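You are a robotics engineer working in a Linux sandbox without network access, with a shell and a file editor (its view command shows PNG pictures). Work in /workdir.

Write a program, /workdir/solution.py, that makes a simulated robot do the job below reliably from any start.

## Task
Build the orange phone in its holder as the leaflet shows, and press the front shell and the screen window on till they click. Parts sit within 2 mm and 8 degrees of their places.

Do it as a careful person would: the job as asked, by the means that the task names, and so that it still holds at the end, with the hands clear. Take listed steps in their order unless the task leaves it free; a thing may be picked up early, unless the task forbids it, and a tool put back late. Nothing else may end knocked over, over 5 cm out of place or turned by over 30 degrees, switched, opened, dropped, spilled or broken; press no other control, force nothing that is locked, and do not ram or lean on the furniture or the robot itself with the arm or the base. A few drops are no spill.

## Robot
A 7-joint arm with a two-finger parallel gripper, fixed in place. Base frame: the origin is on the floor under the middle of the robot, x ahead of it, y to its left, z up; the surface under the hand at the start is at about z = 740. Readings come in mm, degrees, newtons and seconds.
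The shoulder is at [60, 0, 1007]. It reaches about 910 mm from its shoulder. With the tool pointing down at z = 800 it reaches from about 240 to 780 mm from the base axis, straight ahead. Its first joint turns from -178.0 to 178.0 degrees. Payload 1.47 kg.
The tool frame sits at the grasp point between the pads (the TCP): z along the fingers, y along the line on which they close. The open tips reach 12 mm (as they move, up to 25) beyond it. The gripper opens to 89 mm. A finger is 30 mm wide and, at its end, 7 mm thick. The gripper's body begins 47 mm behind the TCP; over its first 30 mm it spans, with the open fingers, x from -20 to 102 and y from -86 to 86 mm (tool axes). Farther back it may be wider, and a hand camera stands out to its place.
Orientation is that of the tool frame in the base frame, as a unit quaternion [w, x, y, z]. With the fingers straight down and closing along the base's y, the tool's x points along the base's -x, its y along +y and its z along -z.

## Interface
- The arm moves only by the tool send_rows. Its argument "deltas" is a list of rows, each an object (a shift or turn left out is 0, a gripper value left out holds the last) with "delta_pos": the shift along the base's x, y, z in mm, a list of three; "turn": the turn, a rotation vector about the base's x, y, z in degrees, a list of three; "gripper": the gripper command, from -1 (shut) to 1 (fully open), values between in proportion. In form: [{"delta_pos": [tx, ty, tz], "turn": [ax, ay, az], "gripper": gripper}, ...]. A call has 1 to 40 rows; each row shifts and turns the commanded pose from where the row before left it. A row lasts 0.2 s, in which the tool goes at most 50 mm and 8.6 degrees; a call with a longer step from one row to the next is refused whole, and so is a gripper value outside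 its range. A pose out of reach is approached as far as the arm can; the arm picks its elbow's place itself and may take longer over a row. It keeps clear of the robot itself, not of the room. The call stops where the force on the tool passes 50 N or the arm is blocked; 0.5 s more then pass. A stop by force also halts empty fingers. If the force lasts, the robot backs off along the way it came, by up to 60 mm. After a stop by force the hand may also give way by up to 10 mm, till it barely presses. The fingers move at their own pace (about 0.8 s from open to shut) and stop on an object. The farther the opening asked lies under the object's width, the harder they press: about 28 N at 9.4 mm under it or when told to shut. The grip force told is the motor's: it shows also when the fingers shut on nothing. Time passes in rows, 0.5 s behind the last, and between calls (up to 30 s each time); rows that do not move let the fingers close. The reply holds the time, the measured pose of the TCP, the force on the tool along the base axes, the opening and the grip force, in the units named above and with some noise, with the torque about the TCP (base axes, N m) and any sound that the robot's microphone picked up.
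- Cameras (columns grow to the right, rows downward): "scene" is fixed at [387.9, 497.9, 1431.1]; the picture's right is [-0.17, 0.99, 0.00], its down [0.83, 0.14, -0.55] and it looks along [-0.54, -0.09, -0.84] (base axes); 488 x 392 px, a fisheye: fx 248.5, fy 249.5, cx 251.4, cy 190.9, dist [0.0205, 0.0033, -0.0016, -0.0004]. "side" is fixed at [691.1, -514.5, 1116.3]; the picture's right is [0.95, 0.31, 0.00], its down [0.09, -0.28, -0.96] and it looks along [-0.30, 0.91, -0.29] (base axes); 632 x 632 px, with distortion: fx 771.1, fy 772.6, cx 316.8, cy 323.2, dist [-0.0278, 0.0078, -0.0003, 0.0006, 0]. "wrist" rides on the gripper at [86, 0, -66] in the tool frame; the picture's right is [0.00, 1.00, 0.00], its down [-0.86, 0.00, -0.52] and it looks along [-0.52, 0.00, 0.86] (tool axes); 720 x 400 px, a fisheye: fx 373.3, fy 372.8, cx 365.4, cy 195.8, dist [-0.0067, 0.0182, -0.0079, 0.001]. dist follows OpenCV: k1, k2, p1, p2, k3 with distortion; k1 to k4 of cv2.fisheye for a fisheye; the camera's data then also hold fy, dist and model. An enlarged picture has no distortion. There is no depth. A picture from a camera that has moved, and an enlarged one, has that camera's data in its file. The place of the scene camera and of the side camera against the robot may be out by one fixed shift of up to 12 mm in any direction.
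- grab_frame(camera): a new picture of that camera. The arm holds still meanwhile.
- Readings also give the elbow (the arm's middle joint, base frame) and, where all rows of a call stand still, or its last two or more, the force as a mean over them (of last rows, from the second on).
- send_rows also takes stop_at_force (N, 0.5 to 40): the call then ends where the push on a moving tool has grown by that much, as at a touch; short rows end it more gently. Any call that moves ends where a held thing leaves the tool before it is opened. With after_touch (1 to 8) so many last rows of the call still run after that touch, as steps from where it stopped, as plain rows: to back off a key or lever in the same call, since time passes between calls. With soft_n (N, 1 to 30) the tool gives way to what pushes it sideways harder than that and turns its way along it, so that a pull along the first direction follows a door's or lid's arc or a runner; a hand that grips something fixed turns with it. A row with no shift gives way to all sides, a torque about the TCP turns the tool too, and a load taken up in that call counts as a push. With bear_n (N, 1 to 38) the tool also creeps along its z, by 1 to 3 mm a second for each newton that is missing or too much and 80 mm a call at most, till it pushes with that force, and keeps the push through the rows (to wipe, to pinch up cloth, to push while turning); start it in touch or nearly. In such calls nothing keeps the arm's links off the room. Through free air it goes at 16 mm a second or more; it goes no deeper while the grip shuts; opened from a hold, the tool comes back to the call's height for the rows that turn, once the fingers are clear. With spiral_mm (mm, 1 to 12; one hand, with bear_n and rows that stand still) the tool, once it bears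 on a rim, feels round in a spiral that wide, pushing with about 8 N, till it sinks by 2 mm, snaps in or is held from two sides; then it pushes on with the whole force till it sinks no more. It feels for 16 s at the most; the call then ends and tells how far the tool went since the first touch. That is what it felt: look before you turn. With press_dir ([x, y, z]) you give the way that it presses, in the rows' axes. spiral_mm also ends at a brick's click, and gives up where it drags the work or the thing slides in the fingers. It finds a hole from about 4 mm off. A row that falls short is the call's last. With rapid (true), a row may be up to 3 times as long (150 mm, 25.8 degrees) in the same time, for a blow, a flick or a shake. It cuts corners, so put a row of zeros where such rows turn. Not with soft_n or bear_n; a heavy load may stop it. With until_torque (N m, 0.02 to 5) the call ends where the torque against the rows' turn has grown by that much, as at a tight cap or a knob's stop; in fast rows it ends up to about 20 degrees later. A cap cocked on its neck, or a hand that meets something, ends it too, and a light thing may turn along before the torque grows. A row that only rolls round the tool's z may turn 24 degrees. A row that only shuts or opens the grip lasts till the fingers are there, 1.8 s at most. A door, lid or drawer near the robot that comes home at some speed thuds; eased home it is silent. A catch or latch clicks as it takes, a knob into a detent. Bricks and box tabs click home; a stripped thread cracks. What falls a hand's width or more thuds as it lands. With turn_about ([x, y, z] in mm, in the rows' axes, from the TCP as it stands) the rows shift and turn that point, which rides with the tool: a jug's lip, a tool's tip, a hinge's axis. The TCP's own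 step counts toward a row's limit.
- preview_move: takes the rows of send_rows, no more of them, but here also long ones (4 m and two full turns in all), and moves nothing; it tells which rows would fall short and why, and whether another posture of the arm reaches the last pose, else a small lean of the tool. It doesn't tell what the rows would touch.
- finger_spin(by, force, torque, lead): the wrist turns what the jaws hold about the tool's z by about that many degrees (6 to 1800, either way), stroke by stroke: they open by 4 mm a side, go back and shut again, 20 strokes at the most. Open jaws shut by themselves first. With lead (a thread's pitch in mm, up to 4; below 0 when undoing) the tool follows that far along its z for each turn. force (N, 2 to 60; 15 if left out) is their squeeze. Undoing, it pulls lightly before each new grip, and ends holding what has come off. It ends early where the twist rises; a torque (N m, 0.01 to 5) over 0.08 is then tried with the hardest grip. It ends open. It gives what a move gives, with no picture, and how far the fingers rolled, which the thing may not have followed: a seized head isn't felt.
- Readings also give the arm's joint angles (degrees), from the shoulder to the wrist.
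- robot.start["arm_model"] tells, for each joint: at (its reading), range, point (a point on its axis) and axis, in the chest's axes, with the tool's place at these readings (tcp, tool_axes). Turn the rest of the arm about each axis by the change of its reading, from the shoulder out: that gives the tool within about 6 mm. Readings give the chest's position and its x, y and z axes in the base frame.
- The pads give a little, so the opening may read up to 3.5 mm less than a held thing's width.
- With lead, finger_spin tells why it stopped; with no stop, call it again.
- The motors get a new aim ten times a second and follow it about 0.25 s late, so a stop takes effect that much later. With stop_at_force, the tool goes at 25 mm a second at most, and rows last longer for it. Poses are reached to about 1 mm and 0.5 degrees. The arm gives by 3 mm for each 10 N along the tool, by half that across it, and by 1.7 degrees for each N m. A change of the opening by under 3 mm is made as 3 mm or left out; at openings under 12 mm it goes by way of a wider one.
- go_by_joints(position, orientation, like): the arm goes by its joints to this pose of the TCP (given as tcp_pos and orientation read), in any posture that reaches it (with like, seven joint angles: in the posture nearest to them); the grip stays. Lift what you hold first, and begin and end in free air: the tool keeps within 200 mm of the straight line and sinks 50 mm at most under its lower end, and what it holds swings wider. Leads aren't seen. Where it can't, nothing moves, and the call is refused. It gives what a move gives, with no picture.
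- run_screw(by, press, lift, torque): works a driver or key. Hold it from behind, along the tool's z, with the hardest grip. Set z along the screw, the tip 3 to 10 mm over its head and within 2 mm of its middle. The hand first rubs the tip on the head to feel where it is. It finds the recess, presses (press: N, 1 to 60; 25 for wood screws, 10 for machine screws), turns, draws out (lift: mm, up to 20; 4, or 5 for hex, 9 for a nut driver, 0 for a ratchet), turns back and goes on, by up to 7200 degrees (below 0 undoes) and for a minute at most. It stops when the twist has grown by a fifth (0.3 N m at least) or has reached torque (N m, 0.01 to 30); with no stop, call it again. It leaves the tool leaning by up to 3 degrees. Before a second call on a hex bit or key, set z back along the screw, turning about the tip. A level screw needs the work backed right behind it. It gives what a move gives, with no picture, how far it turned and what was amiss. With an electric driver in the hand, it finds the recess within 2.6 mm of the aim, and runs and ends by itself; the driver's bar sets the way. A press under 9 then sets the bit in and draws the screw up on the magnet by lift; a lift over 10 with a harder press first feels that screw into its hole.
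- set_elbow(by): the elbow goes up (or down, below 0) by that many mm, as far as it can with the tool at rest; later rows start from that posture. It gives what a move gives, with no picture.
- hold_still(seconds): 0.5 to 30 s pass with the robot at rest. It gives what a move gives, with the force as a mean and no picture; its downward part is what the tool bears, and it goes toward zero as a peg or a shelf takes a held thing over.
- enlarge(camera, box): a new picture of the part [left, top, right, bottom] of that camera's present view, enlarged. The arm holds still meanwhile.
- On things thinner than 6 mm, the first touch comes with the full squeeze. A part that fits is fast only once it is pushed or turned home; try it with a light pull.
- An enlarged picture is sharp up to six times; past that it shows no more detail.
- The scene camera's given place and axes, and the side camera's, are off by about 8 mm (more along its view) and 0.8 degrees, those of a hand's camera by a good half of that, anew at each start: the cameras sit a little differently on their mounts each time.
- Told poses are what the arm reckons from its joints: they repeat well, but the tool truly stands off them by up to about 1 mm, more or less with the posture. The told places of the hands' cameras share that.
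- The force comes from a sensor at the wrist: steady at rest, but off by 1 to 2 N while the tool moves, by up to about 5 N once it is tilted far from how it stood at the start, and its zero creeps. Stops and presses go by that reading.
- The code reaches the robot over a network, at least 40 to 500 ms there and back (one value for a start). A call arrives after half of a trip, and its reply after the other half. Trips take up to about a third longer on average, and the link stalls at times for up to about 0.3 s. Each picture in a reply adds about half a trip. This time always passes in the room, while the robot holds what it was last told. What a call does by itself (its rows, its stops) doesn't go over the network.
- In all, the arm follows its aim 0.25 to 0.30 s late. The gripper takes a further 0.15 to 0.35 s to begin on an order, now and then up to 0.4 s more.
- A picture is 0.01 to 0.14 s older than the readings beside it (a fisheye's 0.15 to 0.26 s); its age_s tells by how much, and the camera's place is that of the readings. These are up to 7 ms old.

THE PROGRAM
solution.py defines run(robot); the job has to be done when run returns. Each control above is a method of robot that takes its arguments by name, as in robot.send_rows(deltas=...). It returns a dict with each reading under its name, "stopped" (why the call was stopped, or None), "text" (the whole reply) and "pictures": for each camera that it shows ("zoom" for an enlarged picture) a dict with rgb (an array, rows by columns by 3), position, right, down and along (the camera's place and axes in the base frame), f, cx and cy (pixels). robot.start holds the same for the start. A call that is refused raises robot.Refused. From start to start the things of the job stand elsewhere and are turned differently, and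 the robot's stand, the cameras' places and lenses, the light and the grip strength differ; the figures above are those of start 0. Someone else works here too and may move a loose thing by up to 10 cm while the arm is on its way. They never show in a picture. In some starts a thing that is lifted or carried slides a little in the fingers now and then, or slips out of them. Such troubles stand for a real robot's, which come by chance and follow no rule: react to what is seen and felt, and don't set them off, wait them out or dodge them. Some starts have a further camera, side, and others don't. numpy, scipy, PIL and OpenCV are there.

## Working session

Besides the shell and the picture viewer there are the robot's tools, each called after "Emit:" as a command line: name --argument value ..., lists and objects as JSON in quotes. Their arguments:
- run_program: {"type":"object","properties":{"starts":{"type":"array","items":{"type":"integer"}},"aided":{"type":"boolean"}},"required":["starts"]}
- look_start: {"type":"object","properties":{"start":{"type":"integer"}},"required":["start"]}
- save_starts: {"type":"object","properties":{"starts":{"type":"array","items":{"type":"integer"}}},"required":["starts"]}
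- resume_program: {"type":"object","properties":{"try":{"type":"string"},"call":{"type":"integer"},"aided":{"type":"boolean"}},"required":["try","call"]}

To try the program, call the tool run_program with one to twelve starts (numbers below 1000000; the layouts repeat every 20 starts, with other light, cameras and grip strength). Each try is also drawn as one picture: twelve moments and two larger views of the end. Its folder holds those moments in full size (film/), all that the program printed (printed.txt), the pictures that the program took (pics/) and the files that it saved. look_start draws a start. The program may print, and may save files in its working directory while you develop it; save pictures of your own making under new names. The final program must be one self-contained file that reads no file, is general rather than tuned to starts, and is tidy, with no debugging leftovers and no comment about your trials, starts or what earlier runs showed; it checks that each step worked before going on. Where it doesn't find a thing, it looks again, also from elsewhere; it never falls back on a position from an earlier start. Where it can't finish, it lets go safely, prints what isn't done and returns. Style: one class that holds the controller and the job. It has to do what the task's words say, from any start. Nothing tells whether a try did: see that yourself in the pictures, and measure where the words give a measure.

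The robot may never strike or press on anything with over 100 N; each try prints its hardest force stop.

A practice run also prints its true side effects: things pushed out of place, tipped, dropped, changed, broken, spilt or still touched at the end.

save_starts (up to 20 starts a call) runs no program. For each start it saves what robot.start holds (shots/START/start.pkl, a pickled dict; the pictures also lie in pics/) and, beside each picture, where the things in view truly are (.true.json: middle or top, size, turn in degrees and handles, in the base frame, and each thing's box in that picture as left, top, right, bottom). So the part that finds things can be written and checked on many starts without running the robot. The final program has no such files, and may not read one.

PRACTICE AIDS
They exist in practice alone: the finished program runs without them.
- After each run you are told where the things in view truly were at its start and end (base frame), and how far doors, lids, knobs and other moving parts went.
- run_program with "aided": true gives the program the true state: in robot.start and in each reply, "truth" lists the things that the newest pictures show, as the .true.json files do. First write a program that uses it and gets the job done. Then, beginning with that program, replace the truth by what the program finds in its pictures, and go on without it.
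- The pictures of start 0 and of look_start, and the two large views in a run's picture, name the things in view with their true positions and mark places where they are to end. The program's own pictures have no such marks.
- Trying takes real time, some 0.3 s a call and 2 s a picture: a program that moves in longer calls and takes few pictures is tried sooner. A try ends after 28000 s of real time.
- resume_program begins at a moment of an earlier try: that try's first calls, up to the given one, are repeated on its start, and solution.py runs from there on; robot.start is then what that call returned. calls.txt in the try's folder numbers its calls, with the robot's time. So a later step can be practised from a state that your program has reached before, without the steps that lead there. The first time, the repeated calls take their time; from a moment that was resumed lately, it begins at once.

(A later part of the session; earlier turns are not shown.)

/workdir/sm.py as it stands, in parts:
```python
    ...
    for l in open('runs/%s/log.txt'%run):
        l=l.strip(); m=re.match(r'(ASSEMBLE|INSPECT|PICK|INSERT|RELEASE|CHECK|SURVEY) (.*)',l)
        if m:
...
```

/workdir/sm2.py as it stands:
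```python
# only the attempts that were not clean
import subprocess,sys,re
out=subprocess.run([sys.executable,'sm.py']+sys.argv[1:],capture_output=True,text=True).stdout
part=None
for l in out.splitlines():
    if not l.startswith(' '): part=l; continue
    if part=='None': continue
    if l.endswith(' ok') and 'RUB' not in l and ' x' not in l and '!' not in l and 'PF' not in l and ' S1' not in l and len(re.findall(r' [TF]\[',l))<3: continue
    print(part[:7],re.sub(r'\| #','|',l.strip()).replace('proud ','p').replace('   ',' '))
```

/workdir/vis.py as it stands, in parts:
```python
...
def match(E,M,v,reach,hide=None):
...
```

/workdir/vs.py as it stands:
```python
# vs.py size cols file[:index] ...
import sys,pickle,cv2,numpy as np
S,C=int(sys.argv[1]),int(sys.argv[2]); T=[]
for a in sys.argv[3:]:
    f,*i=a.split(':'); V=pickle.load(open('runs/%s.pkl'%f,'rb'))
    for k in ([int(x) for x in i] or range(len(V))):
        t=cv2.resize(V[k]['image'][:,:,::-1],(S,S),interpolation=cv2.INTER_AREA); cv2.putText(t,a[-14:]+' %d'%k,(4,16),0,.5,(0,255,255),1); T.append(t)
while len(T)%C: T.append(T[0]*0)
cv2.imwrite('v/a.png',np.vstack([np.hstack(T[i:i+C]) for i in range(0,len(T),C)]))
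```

Emit:
run_program --starts '[80,82,84,85,86,87,89,91,93,96,98,99]' --aided true

```text
start 80: the program ran to its end; ended at 1374 s after 639 calls; force stops 0; side effects: none; picture: runs/025_start80/film.png
truly, at the start (base frame, mm): rear housing middle [343.0, 436.0, 752.0], turned -47.0 degrees; phone cell middle [580.0, 249.0, 756.0], turned -44.0 degrees; ringer middle [626.0, 210.0, 756.0], turned -44.0 degrees; vibrator motor middle [491.0, 152.0, 756.0], turned -44.0 degrees; rear camera middle [534.0, 110.0, 756.0], turned -44.0 degrees; torch diode middle [456.0, 117.0, 756.0], turned -44.0 degrees; torch diode middle [499.0, 75.0, 756.0], turned -44.0 degrees; earphone connector middle [574.0, 66.0, 756.0], turned -44.0 degrees; aerial strip middle [547.0, 176.0, 756.0], turned -44.0 degrees; charging connector middle [540.0, 31.0, 756.0], turned -44.0 degrees; mouthpiece capsule middle [421.0, 81.0, 756.0], turned -44.0 degrees; main board middle [648.0, 138.0, 754.0], turned -44.0 degrees; phone screen middle [251.0, 350.0, 755.0], turned -47.0 degrees; earpiece middle [464.0, 39.0, 755.0], turned -44.0 degrees; call key strip middle [261.0, 232.0, 757.0], turned -47.0 degrees; number pad middle [195.0, 297.0, 757.0], turned -47.0 degrees
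truly, at the end (base frame, mm): rear housing middle [462.0, 264.0, 756.0], turned -45.0 degrees; phone cell middle [452.0, 255.0, 755.0], turned -45.0 degrees; ringer middle [473.0, 293.0, 755.0], turned -45.0 degrees; vibrator motor middle [492.0, 273.0, 755.0], turned -45.0 degrees; rear camera middle [497.0, 297.0, 755.0], turned -45.0 degrees; torch diode middle [496.0, 314.0, 755.0], turned -45.0 degrees; torch diode middle [512.0, 299.0, 755.0], turned -135.0 degrees; earphone connector middle [482.0, 312.0, 755.0], turned -45.0 degrees; aerial strip middle [427.0, 230.0, 755.0], turned -45.0 degrees; charging connector middle [414.0, 227.0, 755.0], turned -45.0 degrees; mouthpiece capsule middle [427.0, 215.0, 755.0], turned -43.0 degrees; main board middle [462.0, 265.0, 760.0], turned -45.0 degrees; phone screen middle [479.0, 282.0, 762.0], turned -45.0 degrees; earpiece middle [503.0, 307.0, 762.0], turned -45.0 degrees; call key strip middle [452.0, 254.0, 763.0], turned -45.0 degrees; number pad middle [432.0, 234.0, 763.0], turned -45.0 degrees
LOST right d:2/1 window:1/3 | fitted 18

start 82: the program ran to its end; ended at 1308 s after 630 calls; force stops 0; side effects: none; picture: runs/025_start82/film.png
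truly, at the start (base frame, mm): rear housing middle [361.0, 400.0, 752.0], turned -30.0 degrees; phone cell middle [623.0, 213.0, 756.0], turned -42.0 degrees; ringer middle [670.0, 176.0, 756.0], turned -42.0 degrees; vibrator motor middle [537.0, 113.0, 756.0], turned -42.0 degrees; rear camera middle [581.0, 73.0, 756.0], turned -42.0 degrees; torch diode middle [503.0, 76.0, 756.0], turned -42.0 degrees; torch diode middle [547.0, 36.0, 756.0], turned -42.0 degrees; earphone connector middle [622.0, 29.0, 756.0], turned -42.0 degrees; aerial strip middle [592.0, 138.0, 756.0], turned -42.0 degrees; charging connector middle [590.0, -6.0, 756.0], turned -42.0 degrees; mouthpiece capsule middle [469.0, 39.0, 756.0], turned -42.0 degrees; main board middle [694.0, 105.0, 754.0], turned -42.0 degrees; phone screen middle [296.0, 307.0, 755.0], turned -41.0 degrees; earpiece middle [513.0, -1.0, 755.0], turned -42.0 degrees; call key strip middle [317.0, 190.0, 757.0], turned -41.0 degrees; number pad middle [245.0, 248.0, 757.0], turned -41.0 degrees
truly, at the end (base frame, mm): rear housing middle [497.0, 229.0, 756.0], turned -45.0 degrees; phone cell middle [487.0, 219.0, 755.0], turned -45.0 degrees; ringer middle [508.0, 257.0, 755.0], turned -44.0 degrees; vibrator motor middle [527.0, 237.0, 755.0], turned -45.0 degrees; rear camera middle [532.0, 261.0, 755.0], turned -45.0 degrees; torch diode middle [547.0, 264.0, 755.0], turned -45.0 degrees; torch diode middle [532.0, 280.0, 755.0], turned -45.0 degrees; earphone connector middle [517.0, 276.0, 755.0], turned -45.0 degrees; aerial strip middle [463.0, 194.0, 755.0], turned -45.0 degrees; charging connector middle [450.0, 191.0, 755.0], turned -45.0 degrees; mouthpiece capsule middle [462.0, 179.0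, 755.0], turned -41.0 degrees; main board middle [497.0, 229.0, 760.0], turned -45.0 degrees; phone screen middle [514.0, 246.0, 762.0], turned -45.0 degrees; earpiece middle [538.0, 271.0, 762.0], turned -45.0 degrees; call key strip middle [486.0, 219.0, 763.0], turned -45.0 degrees; number pad middle [466.0, 199.0, 763.0], turned -45.0 degrees
screen:2/1 window:1/4 | fitted 18

start 84: the program ran to its end; ended at 1588 s after 678 calls; force stops 0; side effects: none; picture: runs/025_start84/film.png
truly, at the start (base frame, mm): rear housing middle [514.0, 128.0, 752.0], turned -92.0 degrees; phone cell middle [538.0, -200.0, 756.0], turned -85.0 degrees; ringer middle [548.0, -260.0, 756.0], turned -85.0 degrees; vibrator motor middle [407.0, -216.0, 756.0], turned -85.0 degrees; rear camera middle [412.0, -275.0, 756.0], turned -85.0 degrees; torch diode middle [357.0, -220.0, 756.0], turned -85.0 degrees; torch diode middle [363.0, -280.0, 756.0], turned -85.0 degrees; earphone connector middle [414.0, -336.0, 756.0], turned -85.0 degrees; aerial strip middle [465.0, -235.0, 756.0], turned -85.0 degrees; charging connector middle [366.0, -340.0, 756.0], turned -85.0 degrees; mouthpiece capsule middle [308.0, -224.0, 756.0], turned -85.0 degrees; main board middle [517.0, -329.0, 754.0], turned -85.0 degrees; phone screen middle [388.0, 132.0, 755.0], turned -92.0 degrees; earpiece middle [313.0, -284.0, 755.0], turned -85.0 degrees; call key strip middle [311.0, 43.0, 757.0], turned -92.0 degrees; number pad middle [311.0, 135.0, 757.0], turned -92.0 degrees
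truly, at the end (base frame, mm): rear housing middle [464.0, -90.0, 756.0], turned -90.0 degrees; phone cell middle [449.0, -90.0, 755.0], turned -90.0 degrees; ringer middle [492.0, -78.0, 755.0], turned -84.0 degrees; vibrator motor middle [491.0, -106.0, 755.0], turned -91.0 degrees; rear camera middle [511.0, -92.0, 755.0], turned -90.0 degrees; torch diode middle [524.0, -79.0, 755.0], turned -90.0 degrees; torch diode middle [524.0, -101.0, 755.0], turned -90.0 degrees; earphone connector middle [511.0, -71.0, 755.0], turned -89.0 degrees; aerial strip middle [415.0, -90.0, 755.0], turned -90.0 degrees; charging connector middle [404.0, -83.0, 755.0], turned -90.0 degrees; mouthpiece capsule middle [307.0, -224.0, 756.0], turned -85.0 degrees; main board middle [464.0, -90.0, 760.0], turned -90.0 degrees; phone screen middle [488.0, -90.0, 762.0], turned -90.0 degrees; earpiece middle [360.0, -264.0, 748.0], turned -68.0 degrees; call key strip middle [450.0, -90.0, 763.0], turned -90.0 degrees; number pad middle [421.0, -90.0, 763.0], turned -90.0 degrees
FAIL mouthpi:0/0 LOST FAIL earpiec:3/0 LOST screen:3/1 | fitted 16

start 85: the program ran to its end; ended at 1364 s after 645 calls; force stops 0; side effects: none; picture: runs/025_start85/film.png
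truly, at the start (base frame, mm): rear housing middle [516.0, 71.0, 752.0], turned -92.0 degrees; phone cell middle [535.0, -254.0, 756.0], turned -91.0 degrees; ringer middle [538.0, -314.0, 756.0], turned -91.0 degrees; vibrator motor middle [403.0, -257.0, 756.0], turned -91.0 degrees; rear camera middle [402.0, -317.0, 756.0], turned -91.0 degrees; torch diode middle [353.0, -256.0, 756.0], turned -91.0 degrees; torch diode middle [352.0, -316.0, 756.0], turned -91.0 degrees; earphone connector middle [398.0, -377.0, 756.0], turned -91.0 degrees; aerial strip middle [459.0, -281.0, 756.0], turned -91.0 degrees; charging connector middle [350.0, -376.0, 756.0], turned -91.0 degrees; mouthpiece capsule middle [303.0, -256.0, 756.0], turned -91.0 degrees; main board middle [502.0, -380.0, 754.0], turned -91.0 degrees; phone screen middle [390.0, 76.0, 755.0], turned -92.0 degrees; earpiece middle [302.0, -316.0, 755.0], turned -91.0 degrees; call key strip middle [312.0, -13.0, 757.0], turned -92.0 degrees; number pad middle [313.0, 80.0, 757.0], turned -92.0 degrees
truly, at the end (base frame, mm): rear housing middle [464.0, -140.0, 756.0], turned -90.0 degrees; phone cell middle [450.0, -140.0, 755.0], turned -90.0 degrees; ringer middle [492.0, -128.0, 755.0], turned -91.0 degrees; vibrator motor middle [491.0, -155.0, 755.0], turned -89.0 degrees; rear camera middle [511.0, -141.0, 755.0], turned -90.0 degrees; torch diode middle [524.0, -128.0, 755.0], turned -90.0 degrees; torch diode middle [524.0, -150.0, 755.0], turned -90.0 degrees; earphone connector middle [511.0, -120.0, 755.0], turned -90.0 degrees; aerial strip middle [415.0, -140.0, 755.0], turned -90.0 degrees; charging connector middle [404.0, -133.0, 755.0], turned -89.0 degrees; mouthpiece capsule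 middle [404.0, -151.0, 755.0], turned -90.0 degrees; main board middle [464.0, -140.0, 760.0], turned -90.0 degrees; phone screen middle [488.0, -139.0, 762.0], turned -90.0 degrees; earpiece middle [523.0, -139.0, 762.0], turned -90.0 degrees; call key strip middle [450.0, -139.0, 763.0], turned -90.0 degrees; number pad middle [420.0, -140.0, 763.0], turned -90.0 degrees
cell:2/1 | fitted 18

start 86: the program ran to its end; ended at 1086 s after 465 calls; force stops 0; side effects: none; picture: runs/025_start86/film.png
truly, at the start (base frame, mm): rear housing middle [513.0, 36.0, 752.0], turned -88.0 degrees; phone cell middle [547.0, -281.0, 756.0], turned -91.0 degrees; ringer middle [551.0, -341.0, 756.0], turned -91.0 degrees; vibrator motor middle [415.0, -283.0, 756.0], turned -91.0 degrees; rear camera middle [415.0, -343.0, 756.0], turned -91.0 degrees; torch diode middle [365.0, -283.0, 756.0], turned -91.0 degrees; torch diode middle [365.0, -343.0, 756.0], turned -91.0 degrees; earphone connector middle [410.0, -403.0, 756.0], turned -91.0 degrees; aerial strip middle [471.0, -308.0, 756.0], turned -91.0 degrees; charging connector middle [362.0, -403.0, 756.0], turned -91.0 degrees; mouthpiece capsule middle [315.0, -282.0, 756.0], turned -91.0 degrees; main board middle [514.0, -406.0, 754.0], turned -91.0 degrees; phone screen middle [387.0, 31.0, 755.0], turned -88.0 degrees; earpiece middle [315.0, -342.0, 755.0], turned -91.0 degrees; call key strip middle [317.0, -64.0, 757.0], turned -88.0 degrees; number pad middle [310.0, 28.0, 757.0], turned -88.0 degrees
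truly, at the end (base frame, mm): rear housing middle [464.0, -190.0, 756.0], turned -90.0 degrees; phone cell middle [450.0, -190.0, 755.0], turned -90.0 degrees; ringer middle [492.0, -178.0, 755.0], turned -98.0 degrees; vibrator motor middle [492.0, -206.0, 755.0], turned -90.0 degrees; rear camera middle [511.0, -191.0, 755.0], turned -91.0 degrees; torch diode middle [525.0, -200.0, 755.0], turned -90.0 degrees; torch diode middle [511.0, -210.0, 757.0], turned -29.0 degrees; earphone connector middle [512.0, -170.0, 755.0], turned -90.0 degrees; aerial strip middle [416.0, -190.0, 755.0], turned -90.0 degrees; charging connector middle [404.0, -183.0, 755.0], turned -89.0 degrees; mouthpiece capsule middle [404.0, -201.0, 755.0], turned -97.0 degrees; main board middle [465.0, -189.0, 761.0], turned -90.0 degrees; phone screen middle [387.0, 31.0, 755.0], turned -88.0 degrees; earpiece middle [315.0, -342.0, 755.0], turned -91.0 degrees; call key strip middle [317.0, -64.0, 757.0], turned -88.0 degrees; number pad middle [310.0, 28.0, 757.0], turned -88.0 degrees
LOST FAIL left di:3/0 | fitted 10

start 87: the program ran to its end; ended at 1264 s after 611 calls; force stops 0; side effects: none; picture: runs/025_start87/film.png
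truly, at the start (base frame, mm): rear housing middle [519.0, 396.0, 752.0], turned -44.0 degrees; phone cell middle [773.0, 204.0, 756.0], turned -47.0 degrees; ringer middle [817.0, 162.0, 756.0], turned -47.0 degrees; vibrator motor middle [679.0, 111.0, 756.0], turned -47.0 degrees; rear camera middle [719.0, 67.0, 756.0], turned -47.0 degrees; torch diode middle [642.0, 77.0, 756.0], turned -47.0 degrees; torch diode middle [682.0, 33.0, 756.0], turned -47.0 degrees; earphone connector middle [757.0, 20.0, 756.0], turned -47.0 degrees; aerial strip middle [736.0, 131.0, 756.0], turned -47.0 degrees; charging connector middle [722.0, -12.0, 756.0], turned -47.0 degrees; mouthpiece capsule middle [605.0, 43.0, 756.0], turned -47.0 degrees; main board middle [835.0, 89.0, 754.0], turned -47.0 degrees; phone screen middle [431.0, 305.0, 755.0], turned -44.0 degrees; earpiece middle [646.0, -1.0, 755.0], turned -47.0 degrees; call key strip middle [446.0, 188.0, 757.0], turned -44.0 degrees; number pad middle [378.0, 250.0, 757.0], turned -44.0 degrees
truly, at the end (base frame, mm): rear housing middle [639.0, 229.0, 756.0], turned -45.0 degrees; phone cell middle [629.0, 219.0, 755.0], turned -45.0 degrees; ringer middle [650.0, 257.0, 755.0], turned -48.0 degrees; vibrator motor middle [669.0, 237.0, 755.0], turned -45.0 degrees; rear camera middle [673.0, 261.0, 755.0], turned -45.0 degrees; torch diode middle [689.0, 263.0, 755.0], turned -45.0 degrees; torch diode middle [673.0, 279.0, 755.0], turned -45.0 degrees; earphone connector middle [659.0, 276.0, 755.0], turned -45.0 degrees; aerial strip middle [604.0, 195.0, 755.0], turned -45.0 degrees; charging connector middle [591.0, 192.0, 755.0], turned -45.0 degrees; mouthpiece capsule middle [604.0, 179.0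, 755.0], turned -49.0 degrees; main board middle [639.0, 230.0, 760.0], turned -45.0 degrees; phone screen middle [656.0, 246.0, 762.0], turned -45.0 degrees; earpiece middle [680.0, 271.0, 762.0], turned -45.0 degrees; call key strip middle [628.0, 219.0, 763.0], turned -45.0 degrees; number pad middle [608.0, 199.0, 763.0], turned -45.0 degrees
 | fitted 18

start 89: the program ran to its end; ended at 1461 s after 661 calls; force stops 0; side effects: none; picture: runs/025_start89/film.png
truly, at the start (base frame, mm): rear housing middle [421.0, 448.0, 752.0], turned -47.0 degrees; phone cell middle [648.0, 251.0, 756.0], turned -44.0 degrees; ringer middle [694.0, 212.0, 756.0], turned -44.0 degrees; vibrator motor middle [560.0, 153.0, 756.0], turned -44.0 degrees; rear camera middle [603.0, 112.0, 756.0], turned -44.0 degrees; torch diode middle [525.0, 117.0, 756.0], turned -44.0 degrees; torch diode middle [568.0, 76.0, 756.0], turned -44.0 degrees; earphone connector middle [643.0, 67.0, 756.0], turned -44.0 degrees; aerial strip middle [616.0, 177.0, 756.0], turned -44.0 degrees; charging connector middle [610.0, 32.0, 756.0], turned -44.0 degrees; mouthpiece capsule middle [490.0, 81.0, 756.0], turned -44.0 degrees; main board middle [717.0, 140.0, 754.0], turned -44.0 degrees; phone screen middle [329.0, 361.0, 755.0], turned -47.0 degrees; earpiece middle [533.0, 40.0, 755.0], turned -44.0 degrees; call key strip middle [339.0, 244.0, 757.0], turned -47.0 degrees; number pad middle [273.0, 308.0, 757.0], turned -47.0 degrees
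truly, at the end (base frame, mm): rear housing middle [533.0, 264.0, 756.0], turned -45.0 degrees; phone cell middle [523.0, 254.0, 755.0], turned -45.0 degrees; ringer middle [544.0, 293.0, 755.0], turned -45.0 degrees; vibrator motor middle [563.0, 272.0, 755.0], turned -45.0 degrees; rear camera middle [567.0, 296.0, 755.0], turned -45.0 degrees; torch diode middle [567.0, 314.0, 755.0], turned -45.0 degrees; torch diode middle [583.0, 299.0, 755.0], turned -45.0 degrees; earphone connector middle [601.0, 260.0, 743.0], turned 78.0 degrees; aerial strip middle [498.0, 229.0, 755.0], turned -45.0 degrees; charging connector middle [485.0, 227.0, 755.0], turned -45.0 degrees; mouthpiece capsule middle [498.0, 214.0, 755.0], turned -44.0 degrees; main board middle [532.0, 264.0, 760.0], turned -45.0 degrees; phone screen middle [549.0, 281.0, 762.0], turned -45.0 degrees; earpiece middle [573.0, 306.0, 762.0], turned -45.0 degrees; call key strip middle [522.0, 254.0, 763.0], turned -45.0 degrees; number pad middle [501.0, 233.0, 763.0], turned -45.0 degrees
LOST FAIL earphon:1/0 window:1/6 | fitted 17

start 91: the program ran to its end; ended at 1292 s after 647 calls; force stops 0; side effects: none; picture: runs/025_start91/film.png
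truly, at the start (base frame, mm): rear housing middle [384.0, 409.0, 752.0], turned -46.0 degrees; phone cell middle [629.0, 217.0, 756.0], turned -42.0 degrees; ringer middle [676.0, 180.0, 756.0], turned -42.0 degrees; vibrator motor middle [543.0, 117.0, 756.0], turned -42.0 degrees; rear camera middle [588.0, 77.0, 756.0], turned -42.0 degrees; torch diode middle [510.0, 80.0, 756.0], turned -42.0 degrees; torch diode middle [554.0, 40.0, 756.0], turned -42.0 degrees; earphone connector middle [629.0, 33.0, 756.0], turned -42.0 degrees; aerial strip middle [599.0, 142.0, 756.0], turned -42.0 degrees; charging connector middle [597.0, -2.0, 756.0], turned -42.0 degrees; mouthpiece capsule middle [476.0, 43.0, 756.0], turned -42.0 degrees; main board middle [701.0, 109.0, 754.0], turned -42.0 degrees; phone screen middle [294.0, 321.0, 755.0], turned -46.0 degrees; earpiece middle [520.0, 3.0, 755.0], turned -42.0 degrees; call key strip middle [305.0, 203.0, 757.0], turned -46.0 degrees; number pad middle [239.0, 267.0, 757.0], turned -46.0 degrees
truly, at the end (base frame, mm): rear housing middle [497.0, 229.0, 756.0], turned -45.0 degrees; phone cell middle [487.0, 220.0, 755.0], turned -45.0 degrees; ringer middle [508.0, 257.0, 755.0], turned -42.0 degrees; vibrator motor middle [528.0, 237.0, 755.0], turned -45.0 degrees; rear camera middle [532.0, 261.0, 755.0], turned -45.0 degrees; torch diode middle [531.0, 279.0, 755.0], turned -45.0 degrees; torch diode middle [543.0, 206.0, 743.0], turned 86.0 degrees; earphone connector middle [518.0, 276.0, 755.0], turned -45.0 degrees; aerial strip middle [463.0, 194.0, 755.0], turned -45.0 degrees; charging connector middle [450.0, 191.0, 755.0], turned -45.0 degrees; mouthpiece capsule middle [462.0, 179.0,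 755.0], turned -15.0 degrees; main board middle [497.0, 229.0, 760.0], turned -45.0 degrees; phone screen middle [513.0, 246.0, 762.0], turned -45.0 degrees; earpiece middle [538.0, 270.0, 762.0], turned -45.0 degrees; call key strip middle [486.0, 219.0, 763.0], turned -45.0 degrees; number pad middle [466.0, 199.0, 763.0], turned -45.0 degrees
ringer:1/3 LOST FAIL right d:1/0 | fitted 17

start 93: the program ran to its end; ended at 1609 s after 777 calls; force stops 0; side effects: none; picture: runs/025_start93/film.png
truly, at the start (base frame, mm): rear housing middle [444.0, 416.0, 752.0], turned -43.0 degrees; phone cell middle [700.0, 212.0, 756.0], turned -45.0 degrees; ringer middle [745.0, 172.0, 756.0], turned -45.0 degrees; vibrator motor middle [609.0, 116.0, 756.0], turned -45.0 degrees; rear camera middle [652.0, 73.0, 756.0], turned -45.0 degrees; torch diode middle [574.0, 80.0, 756.0], turned -45.0 degrees; torch diode middle [616.0, 38.0, 756.0], turned -45.0 degrees; earphone connector middle [691.0, 28.0, 756.0], turned -45.0 degrees; aerial strip middle [666.0, 138.0, 756.0], turned -45.0 degrees; charging connector middle [657.0, -6.0, 756.0], turned -45.0 degrees; mouthpiece capsule middle [539.0, 45.0, 756.0], turned -45.0 degrees; main board middle [766.0, 100.0, 754.0], turned -45.0 degrees; phone screen middle [359.0, 324.0, 755.0], turned -43.0 degrees; earpiece middle [581.0, 3.0, 755.0], turned -45.0 degrees; call key strip middle [376.0, 207.0, 757.0], turned -43.0 degrees; number pad middle [306.0, 267.0, 757.0], turned -43.0 degrees
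truly, at the end (base frame, mm): rear housing middle [569.0, 229.0, 756.0], turned -45.0 degrees; phone cell middle [559.0, 220.0, 755.0], turned -45.0 degrees; ringer middle [580.0, 258.0, 755.0], turned -40.0 degrees; vibrator motor middle [600.0, 237.0, 755.0], turned -44.0 degrees; rear camera middle [603.0, 261.0, 755.0], turned -45.0 degrees; torch diode middle [604.0, 279.0, 755.0], turned -45.0 degrees; torch diode middle [619.0, 264.0, 755.0], turned -45.0 degrees; earphone connector middle [589.0, 276.0, 755.0], turned -45.0 degrees; aerial strip middle [534.0, 194.0, 755.0], turned -45.0 degrees; charging connector middle [521.0, 192.0, 755.0], turned -45.0 degrees; mouthpiece capsule middle [534.0, 179.0, 755.0], turned -45.0 degrees; main board middle [569.0, 229.0, 760.0], turned -45.0 degrees; phone screen middle [586.0, 246.0, 762.0], turned -45.0 degrees; earpiece middle [618.0, 261.0, 763.0], turned 126.0 degrees; call key strip middle [559.0, 219.0, 763.0], turned -45.0 degrees; number pad middle [538.0, 198.0, 763.0], turned -45.0 degrees
LOST FAIL call ke:1/0 shell:1/6 FAIL window:3/1 | fitted 16

start 96: the program ran to its end; ended at 3413 s after 1543 calls; force stops 1, the hardest at 50 N; side effects: none; picture: runs/025_start96/film.png
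truly, at the start (base frame, mm): rear housing middle [399.0, 525.0, 752.0], turned -44.0 degrees; phone cell middle [676.0, 307.0, 756.0], turned -43.0 degrees; ringer middle [722.0, 269.0, 756.0], turned -43.0 degrees; vibrator motor middle [588.0, 209.0, 756.0], turned -43.0 degrees; rear camera middle [631.0, 167.0, 756.0], turned -43.0 degrees; torch diode middle [553.0, 172.0, 756.0], turned -43.0 degrees; torch diode middle [597.0, 131.0, 756.0], turned -43.0 degrees; earphone connector middle [672.0, 123.0, 756.0], turned -43.0 degrees; aerial strip middle [644.0, 233.0, 756.0], turned -43.0 degrees; charging connector middle [639.0, 88.0, 756.0], turned -43.0 degrees; mouthpiece capsule middle [519.0, 136.0, 756.0], turned -43.0 degrees; main board middle [745.0, 197.0, 754.0], turned -43.0 degrees; phone screen middle [311.0, 434.0, 755.0], turned -44.0 degrees; earpiece middle [563.0, 95.0, 755.0], turned -43.0 degrees; call key strip middle [326.0, 317.0, 757.0], turned -44.0 degrees; number pad middle [258.0, 379.0, 757.0], turned -44.0 degrees
truly, at the end (base frame, mm): rear housing middle [566.0, 327.0, 760.0], turned -53.0 degrees; phone cell middle [555.0, 319.0, 759.0], turned -53.0 degrees; ringer middle [545.0, 365.0, 753.0], turned -41.0 degrees; vibrator motor middle [582.0, 344.0, 761.0], turned -45.0 degrees; rear camera middle [559.0, 371.0, 755.0], turned 82.0 degrees; torch diode middle [575.0, 381.0, 754.0], turned -53.0 degrees; torch diode middle [566.0, 388.0, 753.0], turned -45.0 degrees; earphone connector middle [553.0, 383.0, 753.0], turned -44.0 degrees; aerial strip middle [493.0, 297.0, 754.0], turned -50.0 degrees; charging connector middle [483.0, 296.0, 753.0], turned -42.0 degrees; mouthpiece capsule middle [514.0, 297.0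, 759.0], turned -85.0 degrees; main board middle [534.0, 337.0, 764.0], turned -45.0 degrees; phone screen middle [311.0, 434.0, 755.0], turned -44.0 degrees; earpiece middle [563.0, 95.0, 755.0], turned -43.0 degrees; call key strip middle [326.0, 317.0, 757.0], turned -44.0 degrees; number pad middle [258.0, 379.0, 757.0], turned -44.0 degrees
FAIL cell:3/1 FAIL motor:3/30 FAIL ringer:3/9 FAIL earphon:3/3 FAIL camera:1/12 FAIL left di:3/8 FAIL right d:0/0 FAIL mouthpi:1/12 FAIL chargin:1/4 FAIL aerial:1/6 FAIL board:2/18 | fitted 1

start 98: the program ran to its end; ended at 1381 s after 618 calls; force stops 0; side effects: none; picture: runs/025_start98/film.png
truly, at the start (base frame, mm): rear housing middle [338.0, 509.0, 752.0], turned -44.0 degrees; phone cell middle [594.0, 325.0, 756.0], turned -44.0 degrees; ringer middle [640.0, 287.0, 756.0], turned -44.0 degrees; vibrator motor middle [505.0, 227.0, 756.0], turned -44.0 degrees; rear camera middle [549.0, 186.0, 756.0], turned -44.0 degrees; torch diode middle [471.0, 191.0, 756.0], turned -44.0 degrees; torch diode middle [514.0, 150.0, 756.0], turned -44.0 degrees; earphone connector middle [589.0, 141.0, 756.0], turned -44.0 degrees; aerial strip middle [561.0, 251.0, 756.0], turned -44.0 degrees; charging connector middle [556.0, 107.0, 756.0], turned -44.0 degrees; mouthpiece capsule middle [436.0, 155.0, 756.0], turned -44.0 degrees; main board middle [663.0, 215.0, 754.0], turned -44.0 degrees; phone screen middle [251.0, 418.0, 755.0], turned -44.0 degrees; earpiece middle [479.0, 114.0, 755.0], turned -44.0 degrees; call key strip middle [266.0, 301.0, 757.0], turned -44.0 degrees; number pad middle [198.0, 363.0, 757.0], turned -44.0 degrees
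truly, at the end (base frame, mm): 
LOST FAIL motor:3/0 LOST FAIL earphon:1/0 | fitted 16

start 99: the program ran to its end; ended at 1519 s after 691 calls; force stops 0; side effects: none; picture: runs/025_start99/film.png
truly, at the start (base frame, mm): rear housing middle [303.0, 496.0, 752.0], turned -44.0 degrees; phone cell middle [563.0, 270.0, 756.0], turned -45.0 degrees; ringer middle [608.0, 230.0, 756.0], turned -45.0 degrees; vibrator motor middle [472.0, 174.0, 756.0], turned -45.0 degrees; rear camera middle [515.0, 131.0, 756.0], turned -45.0 degrees; torch diode middle [437.0, 138.0, 756.0], turned -45.0 degrees; torch diode middle [479.0, 96.0, 756.0], turned -45.0 degrees; earphone connector middle [554.0, 86.0, 756.0], turned -45.0 degrees; aerial strip middle [529.0, 196.0, 756.0], turned -45.0 degrees; charging connector middle [520.0, 52.0, 756.0], turned -45.0 degrees; mouthpiece capsule middle [402.0, 103.0, 756.0], turned -45.0 degrees; main board middle [629.0, 158.0, 754.0], turned -45.0 degrees; phone screen middle [216.0, 404.0, 755.0], turned -44.0 degrees; earpiece middle [444.0, 61.0, 755.0], turned -45.0 degrees; call key strip middle [232.0, 287.0, 757.0], turned -44.0 degrees; number pad middle [163.0, 349.0, 757.0], turned -44.0 degrees
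truly, at the end (base frame, mm): rear housing middle [427.0, 299.0, 756.0], turned -45.0 degrees; phone cell middle [417.0, 289.0, 755.0], turned -45.0 degrees; ringer middle [438.0, 328.0, 755.0], turned -46.0 degrees; vibrator motor middle [457.0, 307.0, 755.0], turned -45.0 degrees; rear camera middle [461.0, 331.0, 755.0], turned -45.0 degrees; torch diode middle [462.0, 350.0, 755.0], turned -45.0 degrees; torch diode middle [477.0, 334.0, 755.0], turned -45.0 degrees; earphone connector middle [447.0, 346.0, 755.0], turned -45.0 degrees; aerial strip middle [392.0, 265.0, 755.0], turned -45.0 degrees; charging connector middle [380.0, 262.0, 755.0], turned -44.0 degrees; mouthpiece capsule middle [392.0, 249.0, 755.0], turned -45.0 degrees; main board middle [427.0, 300.0, 760.0], turned -45.0 degrees; phone screen middle [444.0, 317.0, 762.0], turned -45.0 degrees; earpiece middle [469.0, 341.0, 762.0], turned -45.0 degrees; call key strip middle [417.0, 289.0, 763.0], turned -45.0 degrees; number pad middle [396.0, 269.0, 763.0], turned -45.0 degrees
chargin:2/1 FAIL aerial:3/1 board:1/4 | fitted 17
```

```bash
cd /workdir; for d in runs/025*; do awk -v d=$d '/^ASSEMBLE/{p=$0} /^(PICK|INSERT|RELEASE|CHECK)/{s=$1} /left the tool/{print d,p,s,$1,$3,$4,$5,$6,$10,$11,$12,$13,$14,$15,$16,$17,$18,$19,$20,$21}' $d/log.txt; done | sed 's/runs.//; s/ASSEMBLE //' | cut -c1-170; python sm2.py 025 | grep -v " 96 " | cut -c1-300
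```

```text
025_start80 right diode INSERT 258 t=553.5 p=[502.3, 168.0, 799.3] o=0.0 [-30, 29, 63, 131, -77, 55, 132] stopped in row 9:
025_start82 screen PICK 443 t=924.0 p=[299.2, 311.9, 796.1] o=33.5 stopped in row 9: the held thing left the tool; the
025_start84 earpiece INSERT 423 t=971.4 p=[351.5, -249.8, 798.5] o=4.1 [57, 5, -99, 153, 69, 24, -110] stopped in row 6:
025_start84 screen INSERT 484 t=1115.9 p=[437.9, 33.0, 794.3] o=34.0 [-46, -2, 52, 156, 1, 16, 6] stopped in row 11:
025_start85 cell PICK 87 t=187.0 p=[540.6, -253.9, 799.0] o=27.9 stopped in row 9: the held thing left the tool; the
025_start86 left diode INSERT 228 t=523.7 p=[510.0, -190.9, 799.9] o=0.0 [63, 63, -75, 131, 61, 34, 43] stopped in row 19:
025_start89 earphone connector INSERT 174 t=388.1 p=[580.5, 232.7, 800.8] o=0.0 [-35, 42, 52, 122, -72, 13, 25] stopped in row 17:
025_start91 right diode INSERT 274 t=531.5 p=[547.6, 198.4, 798.9] o=0.0 [-23, 37, 59, 121, -80, 58, 131] stopped in row 15:
025_start93 call keys INSERT 493 t=1001.8 p=[559.5, 220.1, 802.7] o=29.1 [-39, 42, 61, 123, -60, 28, 16] stopped in row 19:
025_start93 window PICK 762 t=1580.9 p=[582.9, 248.3, 793.9] o=36.4 stopped in row 1: the held thing left the tool; the
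025_start98 motor INSERT 112 t=247.5 p=[493.3, 344.3, 791.4] o=0.0 stopped in row 4: the held thing left the tool; the
025_start98 earphone connector INSERT 182 t=395.2 p=[558.8, 206.3, 800.7] o=0.0 [-42, 40, 55, 128, -73, 11, 24] stopped in row 8:
cell 85 !LOST PF(2.6,15,-0.8) x S1 x x S5 PT(3.6,15,-0.3) F[-0.2 -0.1 0.8] W[0.1 -0.1 -0.4] |54 f0.70 (-0.0 0.0 0) p0.02 ok
motor 98 PT(3.8,25,0.5) !LOST S2 PF PF
ringer 91 PT(1.6,25,0.8) F[0.4 0.1 1.8] T[0.4 0.2 1.9] T[0.2 0.1 1.3] |75 f0.70 (0.3 0.3 -0) p0.01 ok
earphon 89 PT(3.7,30,-0.7) !LOST S2 x S1 x S5 x x x
earphon 98 PT(3.5,30,-0.3) !LOST S2 x S1 x x S5 x x x
camera 89 x S1 PT(2.4,25,0.2) F[0.6 -0.1 0.8] |106 f0.85 (0.4 -0.3 0) p-0.47 ok
camera 98 x S1 PT(2.6,25,0.5) F[0.0 0.1 0.3] |118 f0.97 (-0.3 -0.3 -0) p-0.58 ok
left di 86 PT(2.4,30,0.2) !LOST S2 PF PF
right d 80 PT(2.0,30,-0.1) !LOST S2 x S1 PT(1.7,30,0.6) F[0.1 -0.3 0.8] |133 f1.00 (-0.1 -0.4 -0) p-0.61 ok
right d 91 PT(2.2,30,0.2) !LOST S2 x S1 x S5 x x
mouthpi 84 x S1 x x S5 x x x x
chargin 84 x S1 PT(3.1,25,0.7) F[0.2 0.8 0.3] |147 f0.86 (0.2 0.3 0) p-0.39 ok
chargin 99 PF x S1 PT(3.1,25,0.0) F[-0.9 0.4 1.0] |163 f0.75 (-0.0 0.2 2) p-0.35 ok
aerial 99 PT(2.5,25,0.5) F[-0.2 -0.1 1.1] |177 f0.76 (-1.7 0.0 -2) p1.66 RUB |180 f0.76 (-0.2 -0.7 -1) p1.58 RUB |183 f0.76 (-0.3 -0.7 -1) p1.82 RUB |186 f0.77 (-0.1 -0.2 -1) p1.81 RUB NO
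aerial 99 PF PF
board 86 PT(-1.6,10,-0.4) T[-0.1 0.2 0.8] W[0.1 0.4 0.8] |184 f1.00 (0.3 0.2 0) p1.43 RUB |186 f1.00 (-0.2 0.0 0) p1.01 RUB |188 f1.00 (-0.3 -0.5 -0) p1.21 RUB |190 f0.93 (-0.2 -0.4 -0) p0.93 RUB NO
board 86 x S1 x S5 x x x x
board 99 PT(-1.5,10,-0.1) T[-0.1 -0.2 5.2] W[-0.1 -0.1 4.8] T[0.2 0.1 4.9] W[-0.8 0.0 3.0] T[0.1 -0.1 1.6] W[0.1 0.9 1.4] T[-0.2 0.3 0.4] |221 f1.00 (0.2 -0.1 -0) p0.04 ok
earpiec 84 PT(1.3,25,-0.3) !LOST S2 x S1 PF x S1 PF
screen 82 !LOST PF(0.8,10,-0.4) x S1 PT(1.7,10,-0.2) T[0.3 -0.3 0.2] |224 f1.00 (-0.4 -0.5 -0) p0.07 ok
screen 84 PF PT(1.9,10,-0.6) !LOST S2 x S1 PT(1.4,10,3.1) F[0.1 -0.4 -0.3] |239 f0.95 (0.0 1.2 -1) p0.86 RUB |242 f1.00 (0.0 -0.4 -0) p-0.21 ok
call ke 93 PT(3.3,20,-0.6) !LOST S2 x S1 x x S5 x x x x
shell 93 PT(2.4,10,-1.0) T[0.4 -0.1 10.8] W[0.5 0.1 10.6] T[-0.5 1.2 8.2] W[-0.8 1.0 7.8] T[-0.2 0.9 7.7] W[-0.1 0.7 7.2] T[0.1 0.2 7.8] W[0.6 -0.2 6.0] T[-0.4 -0.3 4.5] W[-0.5 -0.3 3.0] T[0.0 -0.2 3.1] W[-0.4 -0.5 1.9] |282 f0.69 (-0.6 -0.2 -0) p1.27 SNAP@33.5 POP@-0.6 p0.07 RUB |284 f0.54 (-2.3 1.
window 80 PT(-2.0,-0,-0.0) T[0.4 -0.2 3.0] T[0.3 -0.3 3.0] T[0.2 -0.1 2.7] |286 f0.64 (3.2 -1.8 0) p1.82 SNAP@21.1 p0.32 ok
window 82 PT(-2.0,0,-0.3) T[0.0 0.3 3.7] T[0.4 0.4 3.3] T[0.4 0.1 3.1] T[0.3 0.3 3.2] |296 f0.65 (-0.2 -0.9 0) p1.17 SNAP@24.8 p0.14 ok
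window 89 PT(-2.1,0,0.6) T[0.3 -0.1 2.8] T[-0.3 0.2 2.7] T[0.3 0.5 2.7] T[0.2 -0.4 2.8] T[0.4 0.4 3.1] T[0.3 -0.1 2.8] |303 f0.68 (-0.3 -2.0 0) p1.49 SNAP@21.7 p0.59 ok
window 93 S5 PT(-2.0,0,-0.8) T[-0.1 -0.2 4.6] |306 f0.65 (-0.1 -1.3 0) p2.56 RUB |309 f0.65 (-0.2 -1.3 0) p2.71 RUB |312 f0.65 (-0.4 -1.9 0) p2.48 RUB |315 f0.71 (-0.2 -1.8 -0) p2.59 RUB |318 f0.62 (-0.1 -1.8 0) p2.75 RUB |321 f0.64 (-0.1 -1.9 0) p2.57 RUB NO
window 93 !LOST PF PF
```

```bash
cd /workdir; cat > t_slide.py <<'E'
import sys,re,glob,numpy as np
exec(open('/workdir/src/a_head.py').read())
for run in sys.argv[1:]:
  for d in sorted(glob.glob('runs/'+run+'_start*')):
    cur=st=None; T=[]; n=0
    for l in open(d+'/log.txt'):
        l=l.strip(); m=re.match(r'(ASSEMBLE|INSPECT|PICK|INSERT|RELEASE|CHECK|SURVEY) (.*)',l)
        if m: st=m[1]; cur=m[2] if st!='SURVEY' else cur; T=[]; n=0; continue
        m=re.match(r'TRUE \[(.*?)\] yaw (\S+) tilt (\S+)',l)
        if m: T.append((np.array(m[1].split(),float),m[2],m[3])); continue
        m=re.match(r'fit#(\d+) (.*?) f=(\S+) d=\[(.*?)\] \[(.*?)\] at \[(.*?)\] \[(.*?)\]',l)
        if m and st=='INSERT' and m[2]==cur and T:
            p=np.array(m[6].split(),float)+(0,0,{'housing':6.5,'board':1.5,'earpiece':2,'screen':2,'number pad':3.7,'call keys':3.7}.get(cur,3)); t=min(T,key=lambda t:np.linalg.norm(t[0]-p)); e=t[0]-p; dd=np.array(m[4].split(),float); n+=1
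            tilt=np.hypot(*np.array(m[7].split(),float)[:2])
            if abs(e).max()>1.7 or abs(dd).max()>1.3 or abs(float(t[2])-tilt)>3: print(d[5:],cur,n,'#'+m[1],'f',m[3],'d',dd,'true-est',e.round(1),'tilt',t[2],round(tilt))
            T=[]
        elif m or re.match(r'\d+ send',l): T=[]
E
python t_slide.py 024 025 | grep -v -E "start96|024_start(61|72|77|60|79) (call|board)" | cut -c1-150 | head -70
```

```text
024_start72 screen 2 #203 f 0.57 d [-0.02  1.01  0.  ] true-est [-0.3 -2.1 -0.4] tilt 4 0
024_start75 board 3 #181 f 0.40 d [-0.04  1.49  0.  ] true-est [ 0.6 -1.8 -0.3] tilt 1 0
024_start75 call keys 4 #250 f 0.39 d [ 0.02  2.19 -0.  ] true-est [ 0.2 -1.3  0.4] tilt 0 0
024_start75 call keys 5 #253 f 0.61 d [-0.01 -2.12 -0.  ] true-est [0.3 0.3 0.2] tilt 0 0
025_start82 board 2 #177 f 0.39 d [-0.12  1.26 -0.  ] true-est [ 0.5 -1.9 -2.2] tilt 2 0
025_start84 screen 1 #231 f 0.51 d [ 1.26 -0.54  0.  ] true-est [-0.7  2.   5.2] tilt 2 2
025_start84 screen 2 #233 f 0.49 d [-2.06  0.39 -0.  ] true-est [1.1 2.2 5.2] tilt 1 0
025_start87 mouthpiece 1 #139 f 0.87 d [-0.66 -0.14 -0.  ] true-est [-0.9 -0.2  0.3] tilt 4 0
025_start87 mouthpiece 2 #140 f 0.58 d [-0.03 -0.05 -0.  ] true-est [-0.3  0.6  0.5] tilt 2 6
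025_start91 screen 1 #217 f 0.44 d [ 0.41 -3.09 -0.  ] true-est [-0.   2.  -0.4] tilt 7 0
025_start99 charging connector 1 #157 f 0.56 d [ 0.08  0.03 -0.  ] true-est [-0.3  0.7  1.8] tilt 0 5
025_start99 charging connector 2 #158 f 0.62 d [ 0.09 -0.03 -0.  ] true-est [ 1.  -0.2  1.3] tilt 5 0
025_start99 board 3 #211 f 0.32 d [ 0.09  1.92 -0.  ] true-est [ 0.  -1.6 -0.2] tilt 3 0
```

```bash
cd /workdir; python - <<'E'
import re,glob
for d in sorted(glob.glob('runs/025_start*')):
    L=open(d+'/log.txt').read().splitlines()
    for i,l in enumerate(L):
        if 'left the tool' in l:
            cur=[x for x in L[:i] if x.startswith('ASSEMBLE')][-1][9:]
            before=[x.strip() for x in L[:i] if 'TRUE' in x][-(2 if 'diode' in cur else 1):]
            after=[x.strip() for x in L[i:] if 'TRUE' in x][:(2 if 'diode' in cur else 1)]
            sv=[re.match(r'\s+(\d+)',x)[1] for x in L[i:i+12] if re.match(r'\s+\d+ ',x)]
            print(d[-2:],cur,re.search(r'F=\[.*?\] o=\S+',l)[0],'|',' '.join(b[5:] for b in before),'=>',' '.join(a[5:] for a in after))
E
ls runs/025_start{80,84,86,89,91,93,98}/survey_* | sed 's/runs.025_start//' | tr '\n' ' '; grep -h "left the tool" runs/025_start82/log.txt runs/025_start80/log.txt
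```

```text
80 right diode F=[0.0, -0.7, 0.9] o=0.0 | [-9.95 60.27 4.57] yaw 0 tilt 0 [752.0, 758.0] [161.05 -106.71 21.58] yaw 0 tilt 0 [769.0, 775.0] => [-9.95 60.27 4.57] yaw 0 tilt 0 [752.0, 758.0] [160.81 -37.42 -1.42] yaw -82 tilt 0 [746.0, 752.0]
82 screen F=[0.4, -0.1, -0.2] o=33.5 | [-196.57 -88.28 4.82] yaw 4 tilt 0 [753.0, 757.0] => [-196.56 -91.11 4.82] yaw 5 tilt 0 [753.0, 757.0]
84 earpiece F=[0.3, -0.3, 0.4] o=4.1 | [194.07 -152.09 20.27] yaw 5 tilt 0 [768.0, 772.0] => [173.42 -103.93 -1.73] yaw 22 tilt 0 [746.0, 750.0]
84 screen F=[0.1, -0.1, 0.1] o=34.0 | [-222.37 -74.00 19.27] yaw -2 tilt 0 [767.0, 771.0] => [-146.14 -43.57 7.27] yaw -0 tilt 2 [754.0, 760.0]
85 cell F=[-0.2, -0.2, -0.6] o=27.9 | [115.15 69.83 5.63] yaw -1 tilt 0 [753.0, 759.0] => [123.14 68.79 5.63] yaw 1 tilt 0 [753.0, 759.0]
86 left diode F=[0.8, -0.6, -0.2] o=0.0 | [93.97 -99.34 5.60] yaw -1 tilt 0 [753.0, 759.0] [153.97 -99.18 20.60] yaw 0 tilt 0 [768.0, 774.0] => [93.97 -99.34 5.60] yaw -1 tilt 0 [753.0, 759.0] [17.60 43.46 6.59] yaw 54 tilt 0 [754.0, 760.0]
89 earphone connector F=[0.4, -0.7, 0.1] o=0.0 | [218.27 -60.17 20.75] yaw 1 tilt 0 [768.0, 774.0] => [51.56 45.76 -7.25] yaw 123 tilt 0 [740.0, 746.0]
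91 right diode F=[0.1, 0.2, -0.4] o=0.0 | [-10.29 59.14 5.08] yaw -0 tilt 0 [752.0, 758.0] [173.83 -94.81 21.08] yaw 3 tilt 0 [768.0, 774.0] => [-10.29 59.14 5.08] yaw -0 tilt 0 [752.0, 758.0] [48.98 15.14 -6.92] yaw 131 tilt 180 [740.0, 746.0]
93 call keys F=[-0.3, -0.1, 0.4] o=29.1 | [-120.99 -152.20 25.02] yaw 2 tilt 0 [771.0, 779.0] => [0.34 -19.00 17.02] yaw -6 tilt 40 [759.0, 775.0]
93 window F=[-1.0, -0.7, 2.3] o=36.4 | [0.34 -19.00 17.02] yaw -6 tilt 40 [759.0, 775.0] => 
98 motor F=[-0.5, -0.2, -0.1] o=0.0 | [15.68 26.78 21.92] yaw 0 tilt 0 [769.0, 775.0] => [18.58 26.77 5.74] yaw 1 tilt 27 [752.0, 761.0]
98 earphone connector F=[-0.4, -0.5, -0.3] o=0.0 | [226.63 -46.96 20.60] yaw 1 tilt 0 [768.0, 774.0] => 
80/survey_263.pkl 80/survey_269.pkl 80/survey_35.pkl 84/survey_289.pkl 84/survey_305.pkl 84/survey_316.pkl 84/survey_37.pkl 84/survey_430.pkl 84/survey_434.pkl 84/survey_446.pkl 84/survey_491.pkl 84/survey_499.pkl 86/survey_237.pkl 86/survey_37.pkl 86/survey_434.pkl 86/survey_452.pkl 89/survey_179.pkl 89/survey_183.pkl 89/survey_199.pkl 89/survey_217.pkl 89/survey_35.pkl 91/survey_279.pkl 91/survey_283.pkl 91/survey_299.pkl 91/survey_317.pkl 91/survey_39.pkl 93/survey_35.pkl 93/survey_498.pkl 93/survey_502.pkl 93/survey_520.pkl 93/survey_691.pkl 98/survey_119.pkl 98/survey_187.pkl 98/survey_191.pkl 98/survey_207.pkl 98/survey_221.pkl 98/survey_35.pkl       443 send t=924.0 p=[299.2, 311.9, 796.1] F=[0.4, -0.1, -0.2] o=33.5  stopped in row 9: the held thing left the tool; the commanded pose is now the measured one 
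      258 send t=553.5 p=[502.3, 168.0, 799.3] F=[0.0, -0.7, 0.9] o=0.0 [-30, 29, 63, 131, -77, 55, 132] stopped in row 9: the held thing left the tool; the commanded pose is now the measured one 
```

```bash
cd /workdir; python vs.py 480 4 025_start80/survey_263:0 025_start84/survey_430:0 025_start84/survey_491:0 025_start86/survey_237:0 025_start89/survey_179:0 025_start91/survey_279:0 025_start93/survey_498:0 025_start98/survey_119:0 025_start98/survey_187:0 025_start98/survey_187:1 024_start77/survey_188:0 023_start45/survey_129:0 2>&1 | tail -1; ls runs/024_start77/survey* runs/023_start45/survey*
```

```text
FileNotFoundError: [Errno 2] No such file or directory: 'runs/024_start77/survey_188.pkl'
runs/023_start45/survey_129.pkl
runs/023_start45/survey_141.pkl
runs/023_start45/survey_49.pkl
runs/024_start77/survey_190.pkl
runs/024_start77/survey_194.pkl
runs/024_start77/survey_208.pkl
runs/024_start77/survey_222.pkl
runs/024_start77/survey_37.pkl
```

```bash
cd /workdir; python vs.py 480 4 025_start80/survey_263:0 025_start84/survey_430:0 025_start84/survey_491:0 025_start86/survey_237:0 025_start89/survey_179:0 025_start91/survey_279:0 025_start93/survey_498:0 025_start98/survey_119:0 025_start98/survey_187:0 025_start98/survey_187:1 024_start77/survey_190:0 023_start45/survey_129:0 2>&1 | tail -1
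```

```text
(no output)
```

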